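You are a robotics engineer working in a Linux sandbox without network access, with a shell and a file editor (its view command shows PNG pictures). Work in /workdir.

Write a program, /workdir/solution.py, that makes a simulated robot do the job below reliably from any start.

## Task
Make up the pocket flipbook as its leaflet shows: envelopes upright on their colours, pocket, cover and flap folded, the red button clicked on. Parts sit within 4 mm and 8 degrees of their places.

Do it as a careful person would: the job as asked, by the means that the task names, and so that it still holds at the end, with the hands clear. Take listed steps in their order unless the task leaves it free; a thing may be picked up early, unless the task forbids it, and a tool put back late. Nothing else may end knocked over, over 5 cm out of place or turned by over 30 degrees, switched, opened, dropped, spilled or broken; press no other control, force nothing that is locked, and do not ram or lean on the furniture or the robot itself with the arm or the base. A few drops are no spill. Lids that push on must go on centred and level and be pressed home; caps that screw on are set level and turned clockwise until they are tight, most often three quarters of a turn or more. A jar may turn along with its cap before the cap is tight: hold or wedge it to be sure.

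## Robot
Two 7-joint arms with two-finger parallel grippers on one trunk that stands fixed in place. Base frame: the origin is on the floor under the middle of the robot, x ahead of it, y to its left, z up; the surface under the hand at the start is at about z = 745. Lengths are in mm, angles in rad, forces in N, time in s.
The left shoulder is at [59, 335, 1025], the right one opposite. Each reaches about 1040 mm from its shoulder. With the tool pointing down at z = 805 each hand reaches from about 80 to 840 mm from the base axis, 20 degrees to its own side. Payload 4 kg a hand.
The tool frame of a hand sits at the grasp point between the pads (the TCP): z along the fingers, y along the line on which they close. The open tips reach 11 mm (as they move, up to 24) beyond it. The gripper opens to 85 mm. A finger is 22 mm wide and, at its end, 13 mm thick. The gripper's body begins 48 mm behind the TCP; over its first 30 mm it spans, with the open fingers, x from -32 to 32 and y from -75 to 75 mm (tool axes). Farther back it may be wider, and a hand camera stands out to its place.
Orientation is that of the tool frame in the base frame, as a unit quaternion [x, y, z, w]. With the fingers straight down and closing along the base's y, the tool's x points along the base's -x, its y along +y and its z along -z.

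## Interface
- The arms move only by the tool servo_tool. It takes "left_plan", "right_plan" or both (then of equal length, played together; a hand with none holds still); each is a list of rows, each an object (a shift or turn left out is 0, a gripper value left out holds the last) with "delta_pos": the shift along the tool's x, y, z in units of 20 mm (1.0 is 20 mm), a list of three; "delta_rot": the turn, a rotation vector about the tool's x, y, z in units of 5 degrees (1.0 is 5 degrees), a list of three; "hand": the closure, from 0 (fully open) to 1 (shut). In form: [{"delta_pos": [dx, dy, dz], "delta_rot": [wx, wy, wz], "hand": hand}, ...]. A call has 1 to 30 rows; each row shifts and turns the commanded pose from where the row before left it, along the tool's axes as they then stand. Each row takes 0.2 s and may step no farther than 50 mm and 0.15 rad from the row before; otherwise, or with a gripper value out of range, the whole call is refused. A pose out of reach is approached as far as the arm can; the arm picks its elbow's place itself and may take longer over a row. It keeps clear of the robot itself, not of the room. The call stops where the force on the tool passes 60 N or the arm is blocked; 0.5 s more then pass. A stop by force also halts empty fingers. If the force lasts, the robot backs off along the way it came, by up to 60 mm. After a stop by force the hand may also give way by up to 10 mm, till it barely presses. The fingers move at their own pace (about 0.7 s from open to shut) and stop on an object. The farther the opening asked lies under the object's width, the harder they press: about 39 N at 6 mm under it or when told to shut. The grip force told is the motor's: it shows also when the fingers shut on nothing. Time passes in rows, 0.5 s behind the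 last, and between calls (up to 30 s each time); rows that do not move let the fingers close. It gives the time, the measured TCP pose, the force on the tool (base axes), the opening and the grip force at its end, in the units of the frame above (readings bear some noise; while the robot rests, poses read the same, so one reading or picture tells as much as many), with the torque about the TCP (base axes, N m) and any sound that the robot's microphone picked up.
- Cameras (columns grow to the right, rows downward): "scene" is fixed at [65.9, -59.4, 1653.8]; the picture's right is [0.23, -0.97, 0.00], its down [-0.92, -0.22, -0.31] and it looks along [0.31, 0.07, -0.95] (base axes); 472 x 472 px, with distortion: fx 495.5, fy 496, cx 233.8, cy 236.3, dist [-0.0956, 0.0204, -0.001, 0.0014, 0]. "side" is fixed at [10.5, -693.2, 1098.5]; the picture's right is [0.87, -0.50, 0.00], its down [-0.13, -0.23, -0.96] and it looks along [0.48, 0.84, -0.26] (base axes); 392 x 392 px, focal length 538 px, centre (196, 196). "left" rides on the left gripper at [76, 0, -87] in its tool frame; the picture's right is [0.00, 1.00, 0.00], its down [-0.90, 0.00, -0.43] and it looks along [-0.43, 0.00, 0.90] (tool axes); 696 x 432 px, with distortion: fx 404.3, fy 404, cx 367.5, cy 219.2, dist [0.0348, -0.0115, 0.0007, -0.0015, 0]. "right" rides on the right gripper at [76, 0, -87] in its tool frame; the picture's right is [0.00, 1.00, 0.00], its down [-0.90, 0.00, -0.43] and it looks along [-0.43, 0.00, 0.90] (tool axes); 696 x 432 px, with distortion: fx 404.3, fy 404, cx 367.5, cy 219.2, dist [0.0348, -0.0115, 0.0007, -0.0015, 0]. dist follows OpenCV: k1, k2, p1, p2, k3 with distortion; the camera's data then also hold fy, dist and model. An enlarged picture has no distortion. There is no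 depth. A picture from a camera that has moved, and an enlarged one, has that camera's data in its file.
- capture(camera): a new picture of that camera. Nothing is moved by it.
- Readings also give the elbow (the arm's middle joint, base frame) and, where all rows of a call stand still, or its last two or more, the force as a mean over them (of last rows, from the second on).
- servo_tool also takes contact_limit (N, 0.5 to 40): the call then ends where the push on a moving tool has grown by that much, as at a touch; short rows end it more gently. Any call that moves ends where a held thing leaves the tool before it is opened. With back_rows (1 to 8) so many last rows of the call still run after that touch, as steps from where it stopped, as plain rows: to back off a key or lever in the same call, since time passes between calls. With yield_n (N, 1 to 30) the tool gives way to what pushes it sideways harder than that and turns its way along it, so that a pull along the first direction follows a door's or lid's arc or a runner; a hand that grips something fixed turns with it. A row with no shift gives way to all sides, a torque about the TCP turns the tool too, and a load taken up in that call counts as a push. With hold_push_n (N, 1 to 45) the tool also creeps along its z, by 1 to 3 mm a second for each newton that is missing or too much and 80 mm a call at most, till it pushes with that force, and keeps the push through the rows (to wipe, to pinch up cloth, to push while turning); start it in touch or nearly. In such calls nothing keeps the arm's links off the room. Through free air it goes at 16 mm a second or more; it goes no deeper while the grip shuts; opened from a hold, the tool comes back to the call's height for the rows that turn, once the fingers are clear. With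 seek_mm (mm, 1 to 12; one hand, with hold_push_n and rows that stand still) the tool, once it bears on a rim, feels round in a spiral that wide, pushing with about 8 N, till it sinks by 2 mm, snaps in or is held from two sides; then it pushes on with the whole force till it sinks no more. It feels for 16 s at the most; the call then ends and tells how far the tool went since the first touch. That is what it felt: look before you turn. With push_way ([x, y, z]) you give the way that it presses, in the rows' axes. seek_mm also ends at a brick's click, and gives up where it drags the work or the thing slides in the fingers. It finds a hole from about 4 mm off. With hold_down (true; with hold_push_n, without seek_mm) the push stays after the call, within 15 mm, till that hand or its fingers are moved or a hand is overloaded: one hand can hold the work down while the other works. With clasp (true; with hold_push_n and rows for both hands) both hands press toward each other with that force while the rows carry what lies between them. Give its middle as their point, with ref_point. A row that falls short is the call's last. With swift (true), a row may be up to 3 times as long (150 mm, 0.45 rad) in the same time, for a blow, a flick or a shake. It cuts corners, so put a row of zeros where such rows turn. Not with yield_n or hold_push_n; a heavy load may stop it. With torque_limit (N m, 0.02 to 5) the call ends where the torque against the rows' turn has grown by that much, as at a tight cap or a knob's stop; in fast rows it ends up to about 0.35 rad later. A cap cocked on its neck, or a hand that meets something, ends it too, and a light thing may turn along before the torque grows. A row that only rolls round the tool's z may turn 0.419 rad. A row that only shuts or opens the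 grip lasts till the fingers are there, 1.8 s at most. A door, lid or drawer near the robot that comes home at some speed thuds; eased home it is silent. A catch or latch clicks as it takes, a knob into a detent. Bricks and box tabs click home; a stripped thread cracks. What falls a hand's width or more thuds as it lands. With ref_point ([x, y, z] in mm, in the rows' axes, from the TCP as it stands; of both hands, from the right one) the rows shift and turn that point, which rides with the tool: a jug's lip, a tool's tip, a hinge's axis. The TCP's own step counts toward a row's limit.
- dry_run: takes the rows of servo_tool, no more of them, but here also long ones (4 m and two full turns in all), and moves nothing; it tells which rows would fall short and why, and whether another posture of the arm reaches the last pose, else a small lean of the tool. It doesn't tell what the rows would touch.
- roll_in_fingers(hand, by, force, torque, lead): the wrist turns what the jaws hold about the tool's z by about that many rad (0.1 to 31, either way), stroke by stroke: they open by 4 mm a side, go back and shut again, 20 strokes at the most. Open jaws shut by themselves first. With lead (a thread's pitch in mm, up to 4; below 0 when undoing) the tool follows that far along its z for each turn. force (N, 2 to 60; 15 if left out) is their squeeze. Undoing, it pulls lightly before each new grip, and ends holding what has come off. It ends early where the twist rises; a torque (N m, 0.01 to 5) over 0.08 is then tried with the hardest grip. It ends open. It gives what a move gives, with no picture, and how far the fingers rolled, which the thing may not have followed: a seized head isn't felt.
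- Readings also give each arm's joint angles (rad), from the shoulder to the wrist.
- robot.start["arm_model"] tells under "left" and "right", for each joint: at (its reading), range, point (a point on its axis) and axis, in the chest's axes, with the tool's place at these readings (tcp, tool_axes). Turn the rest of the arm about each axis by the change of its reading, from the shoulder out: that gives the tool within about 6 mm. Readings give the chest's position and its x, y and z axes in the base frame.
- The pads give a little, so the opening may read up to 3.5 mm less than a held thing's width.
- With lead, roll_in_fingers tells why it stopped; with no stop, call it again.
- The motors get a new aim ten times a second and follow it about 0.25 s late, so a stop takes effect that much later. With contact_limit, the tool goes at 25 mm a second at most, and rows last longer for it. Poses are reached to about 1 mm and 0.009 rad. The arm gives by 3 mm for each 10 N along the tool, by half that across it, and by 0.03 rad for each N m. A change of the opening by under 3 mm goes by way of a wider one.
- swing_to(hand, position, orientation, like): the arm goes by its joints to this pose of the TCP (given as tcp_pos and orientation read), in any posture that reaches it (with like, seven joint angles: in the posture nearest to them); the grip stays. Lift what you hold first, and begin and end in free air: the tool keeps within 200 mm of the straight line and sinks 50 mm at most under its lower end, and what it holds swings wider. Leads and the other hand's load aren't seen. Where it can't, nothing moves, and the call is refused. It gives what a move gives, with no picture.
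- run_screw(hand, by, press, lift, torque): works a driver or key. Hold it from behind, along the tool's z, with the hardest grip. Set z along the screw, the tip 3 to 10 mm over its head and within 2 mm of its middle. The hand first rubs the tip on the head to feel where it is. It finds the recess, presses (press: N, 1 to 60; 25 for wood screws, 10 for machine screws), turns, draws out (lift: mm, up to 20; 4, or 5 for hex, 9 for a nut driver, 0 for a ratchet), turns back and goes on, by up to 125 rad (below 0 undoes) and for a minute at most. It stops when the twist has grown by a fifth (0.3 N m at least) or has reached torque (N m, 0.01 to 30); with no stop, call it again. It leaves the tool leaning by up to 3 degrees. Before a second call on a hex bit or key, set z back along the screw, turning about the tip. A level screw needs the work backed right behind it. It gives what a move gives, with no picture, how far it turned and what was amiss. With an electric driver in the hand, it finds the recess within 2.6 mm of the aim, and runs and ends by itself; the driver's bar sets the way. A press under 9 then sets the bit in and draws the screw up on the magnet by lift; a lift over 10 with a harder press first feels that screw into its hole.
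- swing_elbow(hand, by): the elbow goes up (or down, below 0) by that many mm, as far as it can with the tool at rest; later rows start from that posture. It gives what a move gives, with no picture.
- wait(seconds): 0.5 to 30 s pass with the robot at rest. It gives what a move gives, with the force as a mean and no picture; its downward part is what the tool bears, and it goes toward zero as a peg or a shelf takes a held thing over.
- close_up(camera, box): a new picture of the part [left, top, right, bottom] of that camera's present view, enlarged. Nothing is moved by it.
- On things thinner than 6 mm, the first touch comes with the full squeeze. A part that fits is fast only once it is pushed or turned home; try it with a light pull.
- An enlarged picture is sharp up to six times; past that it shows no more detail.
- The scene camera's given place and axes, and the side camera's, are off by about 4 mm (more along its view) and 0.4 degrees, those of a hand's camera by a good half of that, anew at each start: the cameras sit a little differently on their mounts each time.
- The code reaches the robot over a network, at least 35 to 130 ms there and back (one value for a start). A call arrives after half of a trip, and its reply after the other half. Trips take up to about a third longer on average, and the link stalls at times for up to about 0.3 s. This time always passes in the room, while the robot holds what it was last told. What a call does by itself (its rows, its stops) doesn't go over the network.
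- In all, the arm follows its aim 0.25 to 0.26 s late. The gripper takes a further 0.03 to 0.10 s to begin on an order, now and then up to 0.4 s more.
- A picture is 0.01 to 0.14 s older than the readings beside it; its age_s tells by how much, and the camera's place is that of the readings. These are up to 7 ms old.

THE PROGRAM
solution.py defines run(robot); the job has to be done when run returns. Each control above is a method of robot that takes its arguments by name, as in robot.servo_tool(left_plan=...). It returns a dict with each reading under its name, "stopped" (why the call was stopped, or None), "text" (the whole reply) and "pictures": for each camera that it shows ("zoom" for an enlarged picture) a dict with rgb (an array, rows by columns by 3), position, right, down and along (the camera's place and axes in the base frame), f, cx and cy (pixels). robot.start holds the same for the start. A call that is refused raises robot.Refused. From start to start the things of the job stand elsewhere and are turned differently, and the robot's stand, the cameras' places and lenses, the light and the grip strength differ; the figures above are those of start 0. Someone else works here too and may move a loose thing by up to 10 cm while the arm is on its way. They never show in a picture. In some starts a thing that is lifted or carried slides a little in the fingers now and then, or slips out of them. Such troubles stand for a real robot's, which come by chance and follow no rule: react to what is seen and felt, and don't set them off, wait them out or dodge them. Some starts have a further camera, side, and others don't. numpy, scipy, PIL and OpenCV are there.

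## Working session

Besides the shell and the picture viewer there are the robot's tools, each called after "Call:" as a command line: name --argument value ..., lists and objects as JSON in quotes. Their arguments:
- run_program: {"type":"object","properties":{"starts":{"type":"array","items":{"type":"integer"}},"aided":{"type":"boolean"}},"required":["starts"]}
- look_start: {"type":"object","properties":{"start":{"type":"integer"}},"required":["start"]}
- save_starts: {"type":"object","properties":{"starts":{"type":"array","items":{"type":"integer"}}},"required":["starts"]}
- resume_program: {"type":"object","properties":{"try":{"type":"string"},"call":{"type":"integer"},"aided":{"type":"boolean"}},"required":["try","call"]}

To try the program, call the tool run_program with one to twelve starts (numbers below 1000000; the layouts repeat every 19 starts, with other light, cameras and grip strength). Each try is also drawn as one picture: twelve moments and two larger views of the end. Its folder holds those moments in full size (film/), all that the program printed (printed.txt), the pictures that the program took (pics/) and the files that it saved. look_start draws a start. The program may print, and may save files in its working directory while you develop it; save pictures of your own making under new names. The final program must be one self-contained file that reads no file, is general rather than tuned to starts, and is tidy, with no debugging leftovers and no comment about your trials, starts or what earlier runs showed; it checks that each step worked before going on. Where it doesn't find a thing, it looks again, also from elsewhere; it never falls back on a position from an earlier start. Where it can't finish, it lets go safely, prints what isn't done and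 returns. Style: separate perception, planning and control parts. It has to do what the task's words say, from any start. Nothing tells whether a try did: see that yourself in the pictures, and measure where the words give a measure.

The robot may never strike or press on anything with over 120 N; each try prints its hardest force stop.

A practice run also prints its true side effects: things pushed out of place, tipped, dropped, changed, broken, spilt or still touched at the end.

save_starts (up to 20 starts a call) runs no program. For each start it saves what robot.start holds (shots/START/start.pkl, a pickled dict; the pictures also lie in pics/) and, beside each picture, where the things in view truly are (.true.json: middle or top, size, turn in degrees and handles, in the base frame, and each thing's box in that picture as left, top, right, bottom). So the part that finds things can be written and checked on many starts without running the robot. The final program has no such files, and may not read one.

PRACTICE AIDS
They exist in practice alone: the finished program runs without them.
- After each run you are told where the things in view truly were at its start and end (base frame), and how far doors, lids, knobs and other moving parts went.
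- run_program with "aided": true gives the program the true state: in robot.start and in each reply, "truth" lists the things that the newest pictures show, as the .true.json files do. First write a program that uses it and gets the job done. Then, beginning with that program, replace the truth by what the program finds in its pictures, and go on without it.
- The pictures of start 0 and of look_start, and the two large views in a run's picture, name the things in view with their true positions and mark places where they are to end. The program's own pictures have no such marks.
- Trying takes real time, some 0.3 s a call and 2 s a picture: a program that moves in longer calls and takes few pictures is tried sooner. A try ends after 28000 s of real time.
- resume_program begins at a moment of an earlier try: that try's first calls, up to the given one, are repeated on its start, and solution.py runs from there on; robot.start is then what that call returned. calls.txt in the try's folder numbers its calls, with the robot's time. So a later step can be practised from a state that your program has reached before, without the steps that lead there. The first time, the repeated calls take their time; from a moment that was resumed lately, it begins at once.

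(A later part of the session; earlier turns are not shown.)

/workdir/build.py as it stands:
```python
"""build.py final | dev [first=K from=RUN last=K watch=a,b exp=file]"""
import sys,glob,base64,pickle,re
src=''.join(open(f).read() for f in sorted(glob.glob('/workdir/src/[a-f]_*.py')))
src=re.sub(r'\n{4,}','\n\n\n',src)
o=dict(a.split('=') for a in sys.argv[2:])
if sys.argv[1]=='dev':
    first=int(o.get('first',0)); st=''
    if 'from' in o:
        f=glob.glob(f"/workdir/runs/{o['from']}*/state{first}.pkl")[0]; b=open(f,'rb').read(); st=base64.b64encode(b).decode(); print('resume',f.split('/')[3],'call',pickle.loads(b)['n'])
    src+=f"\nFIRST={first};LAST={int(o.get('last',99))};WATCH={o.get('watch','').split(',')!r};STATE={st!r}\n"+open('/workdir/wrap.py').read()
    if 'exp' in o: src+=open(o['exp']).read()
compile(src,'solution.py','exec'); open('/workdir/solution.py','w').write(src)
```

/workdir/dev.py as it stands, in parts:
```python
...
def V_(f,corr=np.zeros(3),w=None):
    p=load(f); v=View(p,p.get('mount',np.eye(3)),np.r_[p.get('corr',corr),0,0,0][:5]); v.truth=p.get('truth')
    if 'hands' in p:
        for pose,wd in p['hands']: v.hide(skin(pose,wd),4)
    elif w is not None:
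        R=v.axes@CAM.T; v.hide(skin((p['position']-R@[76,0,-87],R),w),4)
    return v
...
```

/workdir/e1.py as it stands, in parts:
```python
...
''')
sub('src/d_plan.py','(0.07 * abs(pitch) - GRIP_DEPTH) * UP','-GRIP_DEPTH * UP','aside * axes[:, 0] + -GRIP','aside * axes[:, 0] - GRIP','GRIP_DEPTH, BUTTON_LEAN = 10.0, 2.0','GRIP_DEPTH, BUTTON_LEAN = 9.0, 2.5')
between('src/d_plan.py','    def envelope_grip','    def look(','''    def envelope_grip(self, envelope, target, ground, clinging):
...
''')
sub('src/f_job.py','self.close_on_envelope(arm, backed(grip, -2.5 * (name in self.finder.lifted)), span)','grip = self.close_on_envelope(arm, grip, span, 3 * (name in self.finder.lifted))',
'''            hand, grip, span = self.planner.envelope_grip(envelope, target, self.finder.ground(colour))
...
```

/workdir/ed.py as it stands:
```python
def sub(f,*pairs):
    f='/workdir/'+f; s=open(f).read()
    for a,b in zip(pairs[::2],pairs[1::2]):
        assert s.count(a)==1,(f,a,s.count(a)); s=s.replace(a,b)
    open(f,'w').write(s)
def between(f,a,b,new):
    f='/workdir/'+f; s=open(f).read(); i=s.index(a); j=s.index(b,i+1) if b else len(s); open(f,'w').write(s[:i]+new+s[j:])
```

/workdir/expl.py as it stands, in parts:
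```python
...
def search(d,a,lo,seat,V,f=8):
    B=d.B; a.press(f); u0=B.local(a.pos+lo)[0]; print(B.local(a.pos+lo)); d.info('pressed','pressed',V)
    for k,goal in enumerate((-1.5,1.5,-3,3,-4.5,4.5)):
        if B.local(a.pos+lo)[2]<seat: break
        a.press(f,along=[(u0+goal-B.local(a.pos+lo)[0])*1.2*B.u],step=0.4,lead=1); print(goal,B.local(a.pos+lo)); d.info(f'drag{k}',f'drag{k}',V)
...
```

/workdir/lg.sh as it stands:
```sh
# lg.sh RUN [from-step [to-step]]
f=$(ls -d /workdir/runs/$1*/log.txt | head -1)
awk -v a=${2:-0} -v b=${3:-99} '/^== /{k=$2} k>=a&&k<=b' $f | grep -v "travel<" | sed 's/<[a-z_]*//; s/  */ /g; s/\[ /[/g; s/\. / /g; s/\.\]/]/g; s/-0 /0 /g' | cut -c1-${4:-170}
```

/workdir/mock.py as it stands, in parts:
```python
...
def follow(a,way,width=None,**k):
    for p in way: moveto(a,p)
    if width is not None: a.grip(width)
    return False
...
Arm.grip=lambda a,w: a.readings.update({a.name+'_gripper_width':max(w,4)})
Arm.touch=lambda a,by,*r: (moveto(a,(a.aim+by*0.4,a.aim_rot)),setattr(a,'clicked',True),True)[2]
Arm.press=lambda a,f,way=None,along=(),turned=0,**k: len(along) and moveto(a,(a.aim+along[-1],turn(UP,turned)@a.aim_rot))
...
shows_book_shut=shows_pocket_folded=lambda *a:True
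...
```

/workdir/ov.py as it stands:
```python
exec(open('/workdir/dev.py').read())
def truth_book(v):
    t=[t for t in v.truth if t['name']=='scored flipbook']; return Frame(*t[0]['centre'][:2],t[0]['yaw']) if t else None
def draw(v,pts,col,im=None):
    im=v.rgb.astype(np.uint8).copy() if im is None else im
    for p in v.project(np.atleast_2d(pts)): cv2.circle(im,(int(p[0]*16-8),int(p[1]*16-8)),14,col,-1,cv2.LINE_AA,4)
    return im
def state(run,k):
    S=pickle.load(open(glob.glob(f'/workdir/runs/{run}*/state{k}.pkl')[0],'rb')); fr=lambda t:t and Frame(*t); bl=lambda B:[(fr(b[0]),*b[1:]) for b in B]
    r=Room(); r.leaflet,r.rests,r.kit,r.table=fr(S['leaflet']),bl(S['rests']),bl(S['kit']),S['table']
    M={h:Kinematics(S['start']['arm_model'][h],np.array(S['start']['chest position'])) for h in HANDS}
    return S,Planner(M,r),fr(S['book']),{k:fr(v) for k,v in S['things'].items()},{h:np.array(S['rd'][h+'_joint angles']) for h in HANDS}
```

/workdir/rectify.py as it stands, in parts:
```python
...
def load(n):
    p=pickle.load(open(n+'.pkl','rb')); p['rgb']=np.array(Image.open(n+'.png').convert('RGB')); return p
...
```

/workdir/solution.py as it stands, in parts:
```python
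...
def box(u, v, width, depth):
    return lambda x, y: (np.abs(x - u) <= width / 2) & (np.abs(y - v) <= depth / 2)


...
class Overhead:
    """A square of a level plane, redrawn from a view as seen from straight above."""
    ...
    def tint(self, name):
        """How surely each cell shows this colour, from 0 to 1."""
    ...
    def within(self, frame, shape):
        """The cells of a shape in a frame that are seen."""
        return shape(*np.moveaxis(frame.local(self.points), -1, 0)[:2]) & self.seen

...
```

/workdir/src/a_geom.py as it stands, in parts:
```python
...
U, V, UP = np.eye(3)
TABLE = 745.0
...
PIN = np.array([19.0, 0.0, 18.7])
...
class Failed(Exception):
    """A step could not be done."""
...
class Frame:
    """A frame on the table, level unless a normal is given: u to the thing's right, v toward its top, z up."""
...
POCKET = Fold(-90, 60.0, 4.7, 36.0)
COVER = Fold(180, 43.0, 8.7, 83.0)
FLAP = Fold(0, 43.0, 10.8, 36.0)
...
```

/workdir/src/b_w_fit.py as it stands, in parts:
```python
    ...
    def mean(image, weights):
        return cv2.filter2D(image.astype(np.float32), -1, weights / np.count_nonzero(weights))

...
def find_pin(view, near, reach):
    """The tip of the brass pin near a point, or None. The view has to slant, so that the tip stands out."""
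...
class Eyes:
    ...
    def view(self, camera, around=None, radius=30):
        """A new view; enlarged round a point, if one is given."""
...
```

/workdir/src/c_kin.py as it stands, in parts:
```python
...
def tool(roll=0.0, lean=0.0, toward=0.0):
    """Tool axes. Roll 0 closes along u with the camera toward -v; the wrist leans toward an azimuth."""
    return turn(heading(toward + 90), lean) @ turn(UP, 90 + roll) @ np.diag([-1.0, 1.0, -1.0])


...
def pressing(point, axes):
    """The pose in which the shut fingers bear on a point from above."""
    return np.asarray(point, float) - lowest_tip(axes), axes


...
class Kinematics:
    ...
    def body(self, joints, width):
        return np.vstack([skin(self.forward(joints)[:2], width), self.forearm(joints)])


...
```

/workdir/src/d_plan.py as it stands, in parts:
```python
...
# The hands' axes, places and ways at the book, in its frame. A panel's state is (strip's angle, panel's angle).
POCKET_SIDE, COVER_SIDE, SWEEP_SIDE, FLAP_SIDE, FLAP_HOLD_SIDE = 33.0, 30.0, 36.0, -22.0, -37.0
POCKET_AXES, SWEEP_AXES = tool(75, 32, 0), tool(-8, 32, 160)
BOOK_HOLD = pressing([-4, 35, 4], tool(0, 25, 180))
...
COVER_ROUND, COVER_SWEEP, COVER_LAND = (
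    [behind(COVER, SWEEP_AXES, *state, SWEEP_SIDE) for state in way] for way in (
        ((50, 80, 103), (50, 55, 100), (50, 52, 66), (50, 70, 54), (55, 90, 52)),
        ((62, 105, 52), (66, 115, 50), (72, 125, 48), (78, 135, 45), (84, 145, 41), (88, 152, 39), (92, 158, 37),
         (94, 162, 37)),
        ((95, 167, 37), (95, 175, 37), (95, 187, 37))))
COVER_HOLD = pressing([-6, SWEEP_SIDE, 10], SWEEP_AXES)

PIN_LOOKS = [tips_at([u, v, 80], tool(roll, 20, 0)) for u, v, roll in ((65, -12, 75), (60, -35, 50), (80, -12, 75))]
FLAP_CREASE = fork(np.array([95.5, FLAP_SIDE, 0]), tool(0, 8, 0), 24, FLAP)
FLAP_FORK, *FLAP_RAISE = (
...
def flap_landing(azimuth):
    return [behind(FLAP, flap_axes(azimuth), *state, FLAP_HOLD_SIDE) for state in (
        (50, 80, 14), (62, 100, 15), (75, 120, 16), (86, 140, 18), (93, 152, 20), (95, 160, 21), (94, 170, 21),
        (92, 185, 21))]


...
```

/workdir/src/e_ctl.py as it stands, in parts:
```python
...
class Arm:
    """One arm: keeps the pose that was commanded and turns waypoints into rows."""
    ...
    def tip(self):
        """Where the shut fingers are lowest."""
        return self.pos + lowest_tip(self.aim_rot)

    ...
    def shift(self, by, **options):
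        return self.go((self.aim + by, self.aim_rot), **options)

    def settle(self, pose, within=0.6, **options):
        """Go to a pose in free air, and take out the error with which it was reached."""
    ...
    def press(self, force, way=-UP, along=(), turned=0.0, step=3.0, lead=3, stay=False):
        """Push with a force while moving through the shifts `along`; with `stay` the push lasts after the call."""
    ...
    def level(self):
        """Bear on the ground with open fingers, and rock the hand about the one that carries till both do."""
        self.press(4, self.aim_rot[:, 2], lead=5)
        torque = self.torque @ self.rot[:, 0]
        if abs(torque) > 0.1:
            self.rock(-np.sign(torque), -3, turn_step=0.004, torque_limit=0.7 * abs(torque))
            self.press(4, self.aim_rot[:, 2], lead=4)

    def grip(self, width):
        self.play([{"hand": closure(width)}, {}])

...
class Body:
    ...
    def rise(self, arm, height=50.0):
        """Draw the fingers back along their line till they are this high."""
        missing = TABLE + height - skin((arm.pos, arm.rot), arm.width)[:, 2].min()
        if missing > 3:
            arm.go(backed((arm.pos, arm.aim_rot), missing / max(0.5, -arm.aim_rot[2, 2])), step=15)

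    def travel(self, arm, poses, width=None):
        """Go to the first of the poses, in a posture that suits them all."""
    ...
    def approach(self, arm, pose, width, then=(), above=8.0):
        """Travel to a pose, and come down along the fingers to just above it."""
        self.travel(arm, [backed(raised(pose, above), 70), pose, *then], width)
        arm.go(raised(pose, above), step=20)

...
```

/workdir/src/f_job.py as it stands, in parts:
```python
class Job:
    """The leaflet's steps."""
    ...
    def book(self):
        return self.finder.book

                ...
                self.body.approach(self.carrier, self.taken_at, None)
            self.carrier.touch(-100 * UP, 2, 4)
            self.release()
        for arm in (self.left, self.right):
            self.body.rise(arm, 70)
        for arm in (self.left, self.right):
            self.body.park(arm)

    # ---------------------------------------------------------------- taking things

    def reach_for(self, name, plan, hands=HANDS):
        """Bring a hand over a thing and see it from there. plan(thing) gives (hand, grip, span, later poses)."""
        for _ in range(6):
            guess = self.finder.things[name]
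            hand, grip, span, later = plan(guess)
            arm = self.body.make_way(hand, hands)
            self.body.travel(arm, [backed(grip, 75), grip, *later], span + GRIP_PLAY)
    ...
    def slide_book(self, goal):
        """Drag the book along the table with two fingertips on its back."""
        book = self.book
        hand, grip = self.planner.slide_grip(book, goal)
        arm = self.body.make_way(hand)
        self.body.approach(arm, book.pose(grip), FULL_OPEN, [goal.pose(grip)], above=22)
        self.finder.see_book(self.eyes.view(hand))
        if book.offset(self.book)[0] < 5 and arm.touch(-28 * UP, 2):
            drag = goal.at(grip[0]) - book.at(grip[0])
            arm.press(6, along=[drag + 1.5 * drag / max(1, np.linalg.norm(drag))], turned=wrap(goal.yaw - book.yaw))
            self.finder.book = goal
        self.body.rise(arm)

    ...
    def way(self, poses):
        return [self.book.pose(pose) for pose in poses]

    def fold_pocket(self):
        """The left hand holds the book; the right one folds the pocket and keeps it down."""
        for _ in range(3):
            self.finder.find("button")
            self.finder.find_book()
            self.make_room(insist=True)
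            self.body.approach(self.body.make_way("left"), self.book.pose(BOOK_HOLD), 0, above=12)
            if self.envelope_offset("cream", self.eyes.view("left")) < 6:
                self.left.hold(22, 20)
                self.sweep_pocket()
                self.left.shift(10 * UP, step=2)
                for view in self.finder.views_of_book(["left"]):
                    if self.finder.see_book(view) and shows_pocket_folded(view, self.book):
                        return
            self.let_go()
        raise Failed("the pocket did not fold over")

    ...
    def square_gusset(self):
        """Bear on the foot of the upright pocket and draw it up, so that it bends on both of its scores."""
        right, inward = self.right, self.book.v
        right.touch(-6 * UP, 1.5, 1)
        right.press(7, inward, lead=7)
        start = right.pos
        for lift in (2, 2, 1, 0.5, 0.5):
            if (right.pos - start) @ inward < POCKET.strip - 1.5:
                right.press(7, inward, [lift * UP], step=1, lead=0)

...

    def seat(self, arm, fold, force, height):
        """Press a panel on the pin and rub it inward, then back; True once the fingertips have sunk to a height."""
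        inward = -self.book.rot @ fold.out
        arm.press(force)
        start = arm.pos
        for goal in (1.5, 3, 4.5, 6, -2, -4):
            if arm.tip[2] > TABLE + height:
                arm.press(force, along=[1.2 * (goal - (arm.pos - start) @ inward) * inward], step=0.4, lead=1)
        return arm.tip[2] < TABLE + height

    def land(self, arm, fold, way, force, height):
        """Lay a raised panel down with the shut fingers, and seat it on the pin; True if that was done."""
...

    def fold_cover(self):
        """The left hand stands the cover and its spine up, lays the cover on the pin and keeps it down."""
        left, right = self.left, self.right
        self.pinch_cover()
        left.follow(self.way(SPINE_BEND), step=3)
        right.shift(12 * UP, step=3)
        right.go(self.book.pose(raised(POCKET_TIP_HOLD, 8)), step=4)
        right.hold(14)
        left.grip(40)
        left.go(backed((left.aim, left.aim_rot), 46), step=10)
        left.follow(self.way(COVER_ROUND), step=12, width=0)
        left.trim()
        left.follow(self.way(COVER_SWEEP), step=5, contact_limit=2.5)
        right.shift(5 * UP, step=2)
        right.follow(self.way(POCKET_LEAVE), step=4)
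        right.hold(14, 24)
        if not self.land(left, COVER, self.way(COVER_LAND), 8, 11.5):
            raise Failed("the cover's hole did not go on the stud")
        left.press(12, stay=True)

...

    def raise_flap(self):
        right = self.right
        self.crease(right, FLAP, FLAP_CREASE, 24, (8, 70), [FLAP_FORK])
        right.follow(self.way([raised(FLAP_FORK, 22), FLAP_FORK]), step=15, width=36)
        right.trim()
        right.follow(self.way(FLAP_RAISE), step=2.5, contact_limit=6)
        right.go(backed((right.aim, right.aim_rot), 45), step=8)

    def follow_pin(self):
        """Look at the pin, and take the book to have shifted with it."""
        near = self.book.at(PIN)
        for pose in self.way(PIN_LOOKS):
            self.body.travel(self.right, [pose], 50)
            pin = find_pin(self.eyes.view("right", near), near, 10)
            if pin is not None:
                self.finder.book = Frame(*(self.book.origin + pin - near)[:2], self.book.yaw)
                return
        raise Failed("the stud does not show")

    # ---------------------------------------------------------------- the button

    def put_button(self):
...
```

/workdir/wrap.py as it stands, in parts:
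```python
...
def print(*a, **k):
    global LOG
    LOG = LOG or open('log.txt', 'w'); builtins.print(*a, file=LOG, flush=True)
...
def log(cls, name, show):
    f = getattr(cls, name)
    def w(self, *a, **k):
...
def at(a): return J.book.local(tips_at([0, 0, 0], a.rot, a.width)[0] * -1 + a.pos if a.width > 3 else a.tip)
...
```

```bash
cd /workdir && cp -r src old/src_066 && python - <<'E'
from ed import *
sub('src/d_plan.py',
"33.0, 30.0, 36.0, -22.0, -37.0","33.0, 30.0, 42.0, -22.0, -37.0",
"tool(75, 32, 0), tool(-8, 32, 160)","tool(75, 32, 0), tool(-7, 32, 173)",
"((95, 167, 37), (95, 175, 37), (95, 187, 37))))","((94, 163, 30), (95, 175, 30), (95, 189, 30))))",
"COVER_HOLD = pressing([-6, SWEEP_SIDE, 10], SWEEP_AXES)","COVER_HOLD = pressing([-13, SWEEP_SIDE, 10], SWEEP_AXES)")
between('src/f_job.py','    def seat(self','    def fold_cover','''    def land(self, arm, fold, way, force, height, rubs):
        """Lay a raised panel on the pin with the shut fingers; True once their tips have sunk to a height.

        A panel that stays on top of the pin is rubbed inward by each of `rubs` in turn, and at last let up again.
        """
        inward = -self.book.rot @ fold.out
        arm.follow(way, step=2.5, contact_limit=3)
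        arm.aim_rot = way[-1][1]
        arm.press(force)
        start = arm.pos
        for rub in rubs:
            if arm.tip[2] > TABLE + height:
                arm.press(force, along=[1.2 * (rub - (arm.pos - start) @ inward) * inward], step=0.4, lead=1)
        if arm.tip[2] < TABLE + height:
            return True
        arm.follow(way[-3::-1], step=3)
        return False

''')
sub('src/f_job.py',
'''        if not self.land(left, COVER, self.way(COVER_LAND), 8, 11.5):
            raise Failed("the cover's hole did not go on the stud")
        left.press(12, stay=True)''','''        if not any(self.land(left, COVER, self.way(COVER_LAND), 7, 11.3, COVER_RUBS) for _ in range(3)):
            raise Failed("the cover's hole did not go on the stud")
        left.press(COVER_PRESS, stay=True)''',
'''        for lift in (2, 2, 1, 0.5, 0.5):
            if (right.pos - start) @ inward < POCKET.strip - 1.5:''','''        for lift in (2, 2, 0.7, 0.5, 0.5, 0.5):
            if (right.pos - start) @ inward < POCKET.strip - 0.8:''',
'''            drag = goal.at(grip[0]) - book.at(grip[0])
''','''            drag = goal.at(grip[0]) - book.at(grip[0])
            arm.level()
''')
between('src/f_job.py','        for _ in range(3):\n            right.shift(10 * UP, step=3)','    def raise_flap','''        for _ in range(4):
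            flap_is_down = right.tip[2] < TABLE + 11
            right.shift(10 * UP, step=3)
            if flap_is_down:
                self.follow_pin()
                self.raise_flap()
            self.body.rise(right)
            self.follow_pin()
            self.body.approach(right, self.book.pose(sweep[0]), 0, self.way(sweep[1:]))
            right.settle(self.book.pose(sweep[0]), step=10)
            if self.land(right, FLAP, self.way(flap_landing(self.flap_azimuth)), 6, 15, FLAP_RUBS) \\
                    and shows_book_shut(self.eyes.view("left"), self.book):
                right.press(8, stay=True)
                self.left.shift(12 * UP, step=3)
                return
        raise Failed("the flap's hole did not go on the stud")

''')
between('src/f_job.py','    def follow_pin','    # ------','''    def follow_pin(self):
        """Look at the pin, and take the book to have shifted with it."""
        near = self.book.at(PIN)
        for pose in (None, *self.way(PIN_LOOKS)):
            if pose:
                self.body.travel(self.right, [pose], 50)
            pin = find_pin(self.eyes.view("right" if pose else "left", near), near, 10)
            if pin is not None:
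                self.finder.book = Frame(*(self.book.origin + pin - near)[:2], self.book.yaw)
                return
        raise Failed("the stud does not show")

''')
sub('src/d_plan.py',"\nPIN_LOOKS =","""COVER_RUBS, FLAP_RUBS = (1.5, 3, 4.5, 6, 8, -2, -4), (-1, -2, -3, 1.5, 3)
COVER_PRESS = 9.0  # Much more, or a corner of the finger instead of its level edge, unhooks the envelope underneath.

PIN_LOOKS =""")
E
cat > t24.py <<'E'
exec(open('ov.py').read())
import re
for d in sorted(glob.glob('runs/066_*')):
    L=open(d+'/log.txt').read()
    n=int(re.search(r'== 9 the button @call (\d+)',L).group(1)); f=[f for f in sorted(glob.glob(d+'/v*_left.pkl')) if int(f.split('/v')[1][:3])<n][-1]; o=[]
    for f in (f,sorted(glob.glob(d+'/v*.pkl'))[-1]):
        v=V_(f[:-4]); P=pickle.load(open(f,'rb')); book=Frame(*P['book'])
        over = Overhead(v, book.origin, 10, 80, 1)
        o.append([(len(x),round(float(x.mean()),2)) for x in (over.tint("dark")[over.within(book, part)] for part in (box(-25, 0, 24, 100), box(30, 0, 18, 50),box(14,-15,8,44),box(14,-20,8,24)))])
    print(d[5:],*o)
E
python t24.py; grep -n "Job.seat\|Arm.press=" mock.py
```

```text
066_start69 [(1764, 0.97), (808, 0.0), (354, 0.0), (197, 0.0)] [(2399, 0.96), (900, 0.0), (356, 0.0), (197, 0.0)]
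066_start70 [(1661, 0.98), (805, 0.0), (294, 0.0), (174, 0.0)] [(2400, 0.98), (901, 0.0), (352, 0.0), (192, 0.0)]
066_start71 [(1591, 0.97), (782, 0.0), (278, 0.0), (158, 0.0)] [(2400, 0.95), (902, 0.0), (351, 0.0), (191, 0.0)]
066_start72 [(1782, 0.94), (819, 0.0), (353, 0.0), (192, 0.0)] [(2401, 0.97), (900, 0.0), (353, 0.0), (192, 0.0)]
066_start73 [(1694, 0.83), (874, 0.0), (354, 0.0), (193, 0.0)] [(1530, 0.45), (681, 0.0), (273, 0.01), (133, 0.0)]
066_start74 [(1737, 0.97), (777, 0.0), (352, 0.0), (192, 0.0)] [(2398, 0.79), (900, 0.0), (352, 0.0), (192, 0.0)]
066_start75 [(1773, 0.96), (805, 0.0), (351, 0.0), (191, 0.0)] [(2399, 0.96), (901, 0.0), (351, 0.0), (191, 0.0)]
066_start76 [(1649, 0.98), (766, 0.0), (276, 0.0), (156, 0.0)] [(2400, 0.97), (898, 0.0), (352, 0.0), (192, 0.0)]
066_start77 [(1837, 0.91), (814, 0.0), (354, 0.0), (194, 0.0)] [(2402, 0.93), (900, 0.0), (354, 0.0), (194, 0.0)]
066_start78 [(1853, 0.93), (844, 0.0), (352, 0.0), (192, 0.0)] [(2403, 0.96), (901, 0.0), (352, 0.0), (192, 0.0)]
25:Arm.press=lambda a,f,way=None,along=(),turned=0,**k: len(along) and moveto(a,(a.aim+along[-1],turn(UP,turned)@a.aim_rot))
34:Job.envelope_offset=lambda *a:0; Job.seat=lambda *a:True
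```

```bash
cd /workdir && python - <<'E'
from ed import *
sub('mock.py',"Job.seat=lambda *a:True","Job.land=lambda s,a,f,w,*r:(a.follow(w),True)[1]; Arm.level=lambda a:None; Job.square_gusset=lambda s:None",
"Arm.touch=lambda a,by,*r:","Arm.touch=lambda a,by,*r,**k:")
E
time python mock.py 0 2>&1 | cut -c1-200
```

```text
0/0 ok swings 44 btn [ 53. 150.]->[ 10. 138.] 4s []
0/1 ok swings 42 btn [ 13. 108.]->[ 15. 111.] 5s []
0/2 ok swings 54 btn [ 99. -73.]->[-85. -85.] 6s []
0/3 ok swings 51 btn [102.   2.]->[-85.  85.] 5s []
0/4 ok swings 43 btn [   7. -119.]->[-85.  85.] 5s []
0/5 ok swings 40 btn [-144. -121.]->[-132. -124.] 3s []
0/6 ok swings 45 btn [ 163. -164.]->[-85.  85.] 5s []
0/7 ok swings 41 btn [176. 204.]->[-85.  85.] 4s []
0/8 ok swings 50 btn [123.  -7.]->[-85.  85.] 5s []
0/9 ok swings 41 btn [ 25. 107.]->[ 19. 107.] 4s []
0/10 ok swings 43 btn [  76. -130.]->[-85.  85.] 4s []
0/11 ok swings 48 btn [-157.  102.]->[-136.  102.] 5s []
0/12 ok swings 44 btn [ -31. -162.]->[-85.  85.] 5s []
0/13 ok swings 49 btn [-73. -85.]->[-70.  85.] 10s []
0/14 ok swings 52 btn [-121. -137.]->[-115. -140.] 5s []
0/15 ok swings 48 btn [219. 127.]->[-85.  85.] 4s []
0/16 ok swings 44 btn [ 93. -45.]->[-85. -85.] 5s []
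0/17 ok swings 41 btn [  24. -118.]->[-85.  85.] 5s []
0/18 ok swings 43 btn [130. -97.]->[-85.  85.] 5s []
real	0m49.146s
user	1m30.633s
sys	0m3.177s
```

```bash
cd /workdir && cat > fl.sh <<'E'
# fold summary: fl.sh RUN
for d in /workdir/runs/$1*; do n=$(basename $d); echo "--- ${n#*start}: $(grep -c 'TAKE FAILED\|NOT still' $d/log.txt) miss, $(grep -c 'slide_book.* press' $d/log.txt) slide presses, $(grep FAILED $d/log.txt | grep -v TAKE)"; sh /workdir/lg.sh $n 6 10 220 | awk '/^==/{st=$2} /square_gusset r press/{getline; g=g" "$3} /^ # done6/{print "  gusset",g,"->",$3,$4}
/ land . (follow|press)/{s=$0; sub(/ F .*/,"",s); sub(/.*\[/,"",s); sub(/\]/,"",s); split(s,a," "); getline; o=o sprintf(" %s,%s=%s", a[1],a[3], st==7? $5 $6 : $7 $8)}
/^ # done[78]/{print "  " $2, o, "|", $3,$5,$6,$7,$8,$9,$10,$12, ($0 ~ /n[34]\./ ? "RED OFF":""); o=""} /^ # done9/{print "  " $2, $3,$4,$5,$6,$7,$8, ($0 ~ /n[34]\./ ? "RED OFF":"")} /^ # failed/{print o, $0}'; done
E
python build.py dev watch=land,square_gusset
```

```text
(no output)
```

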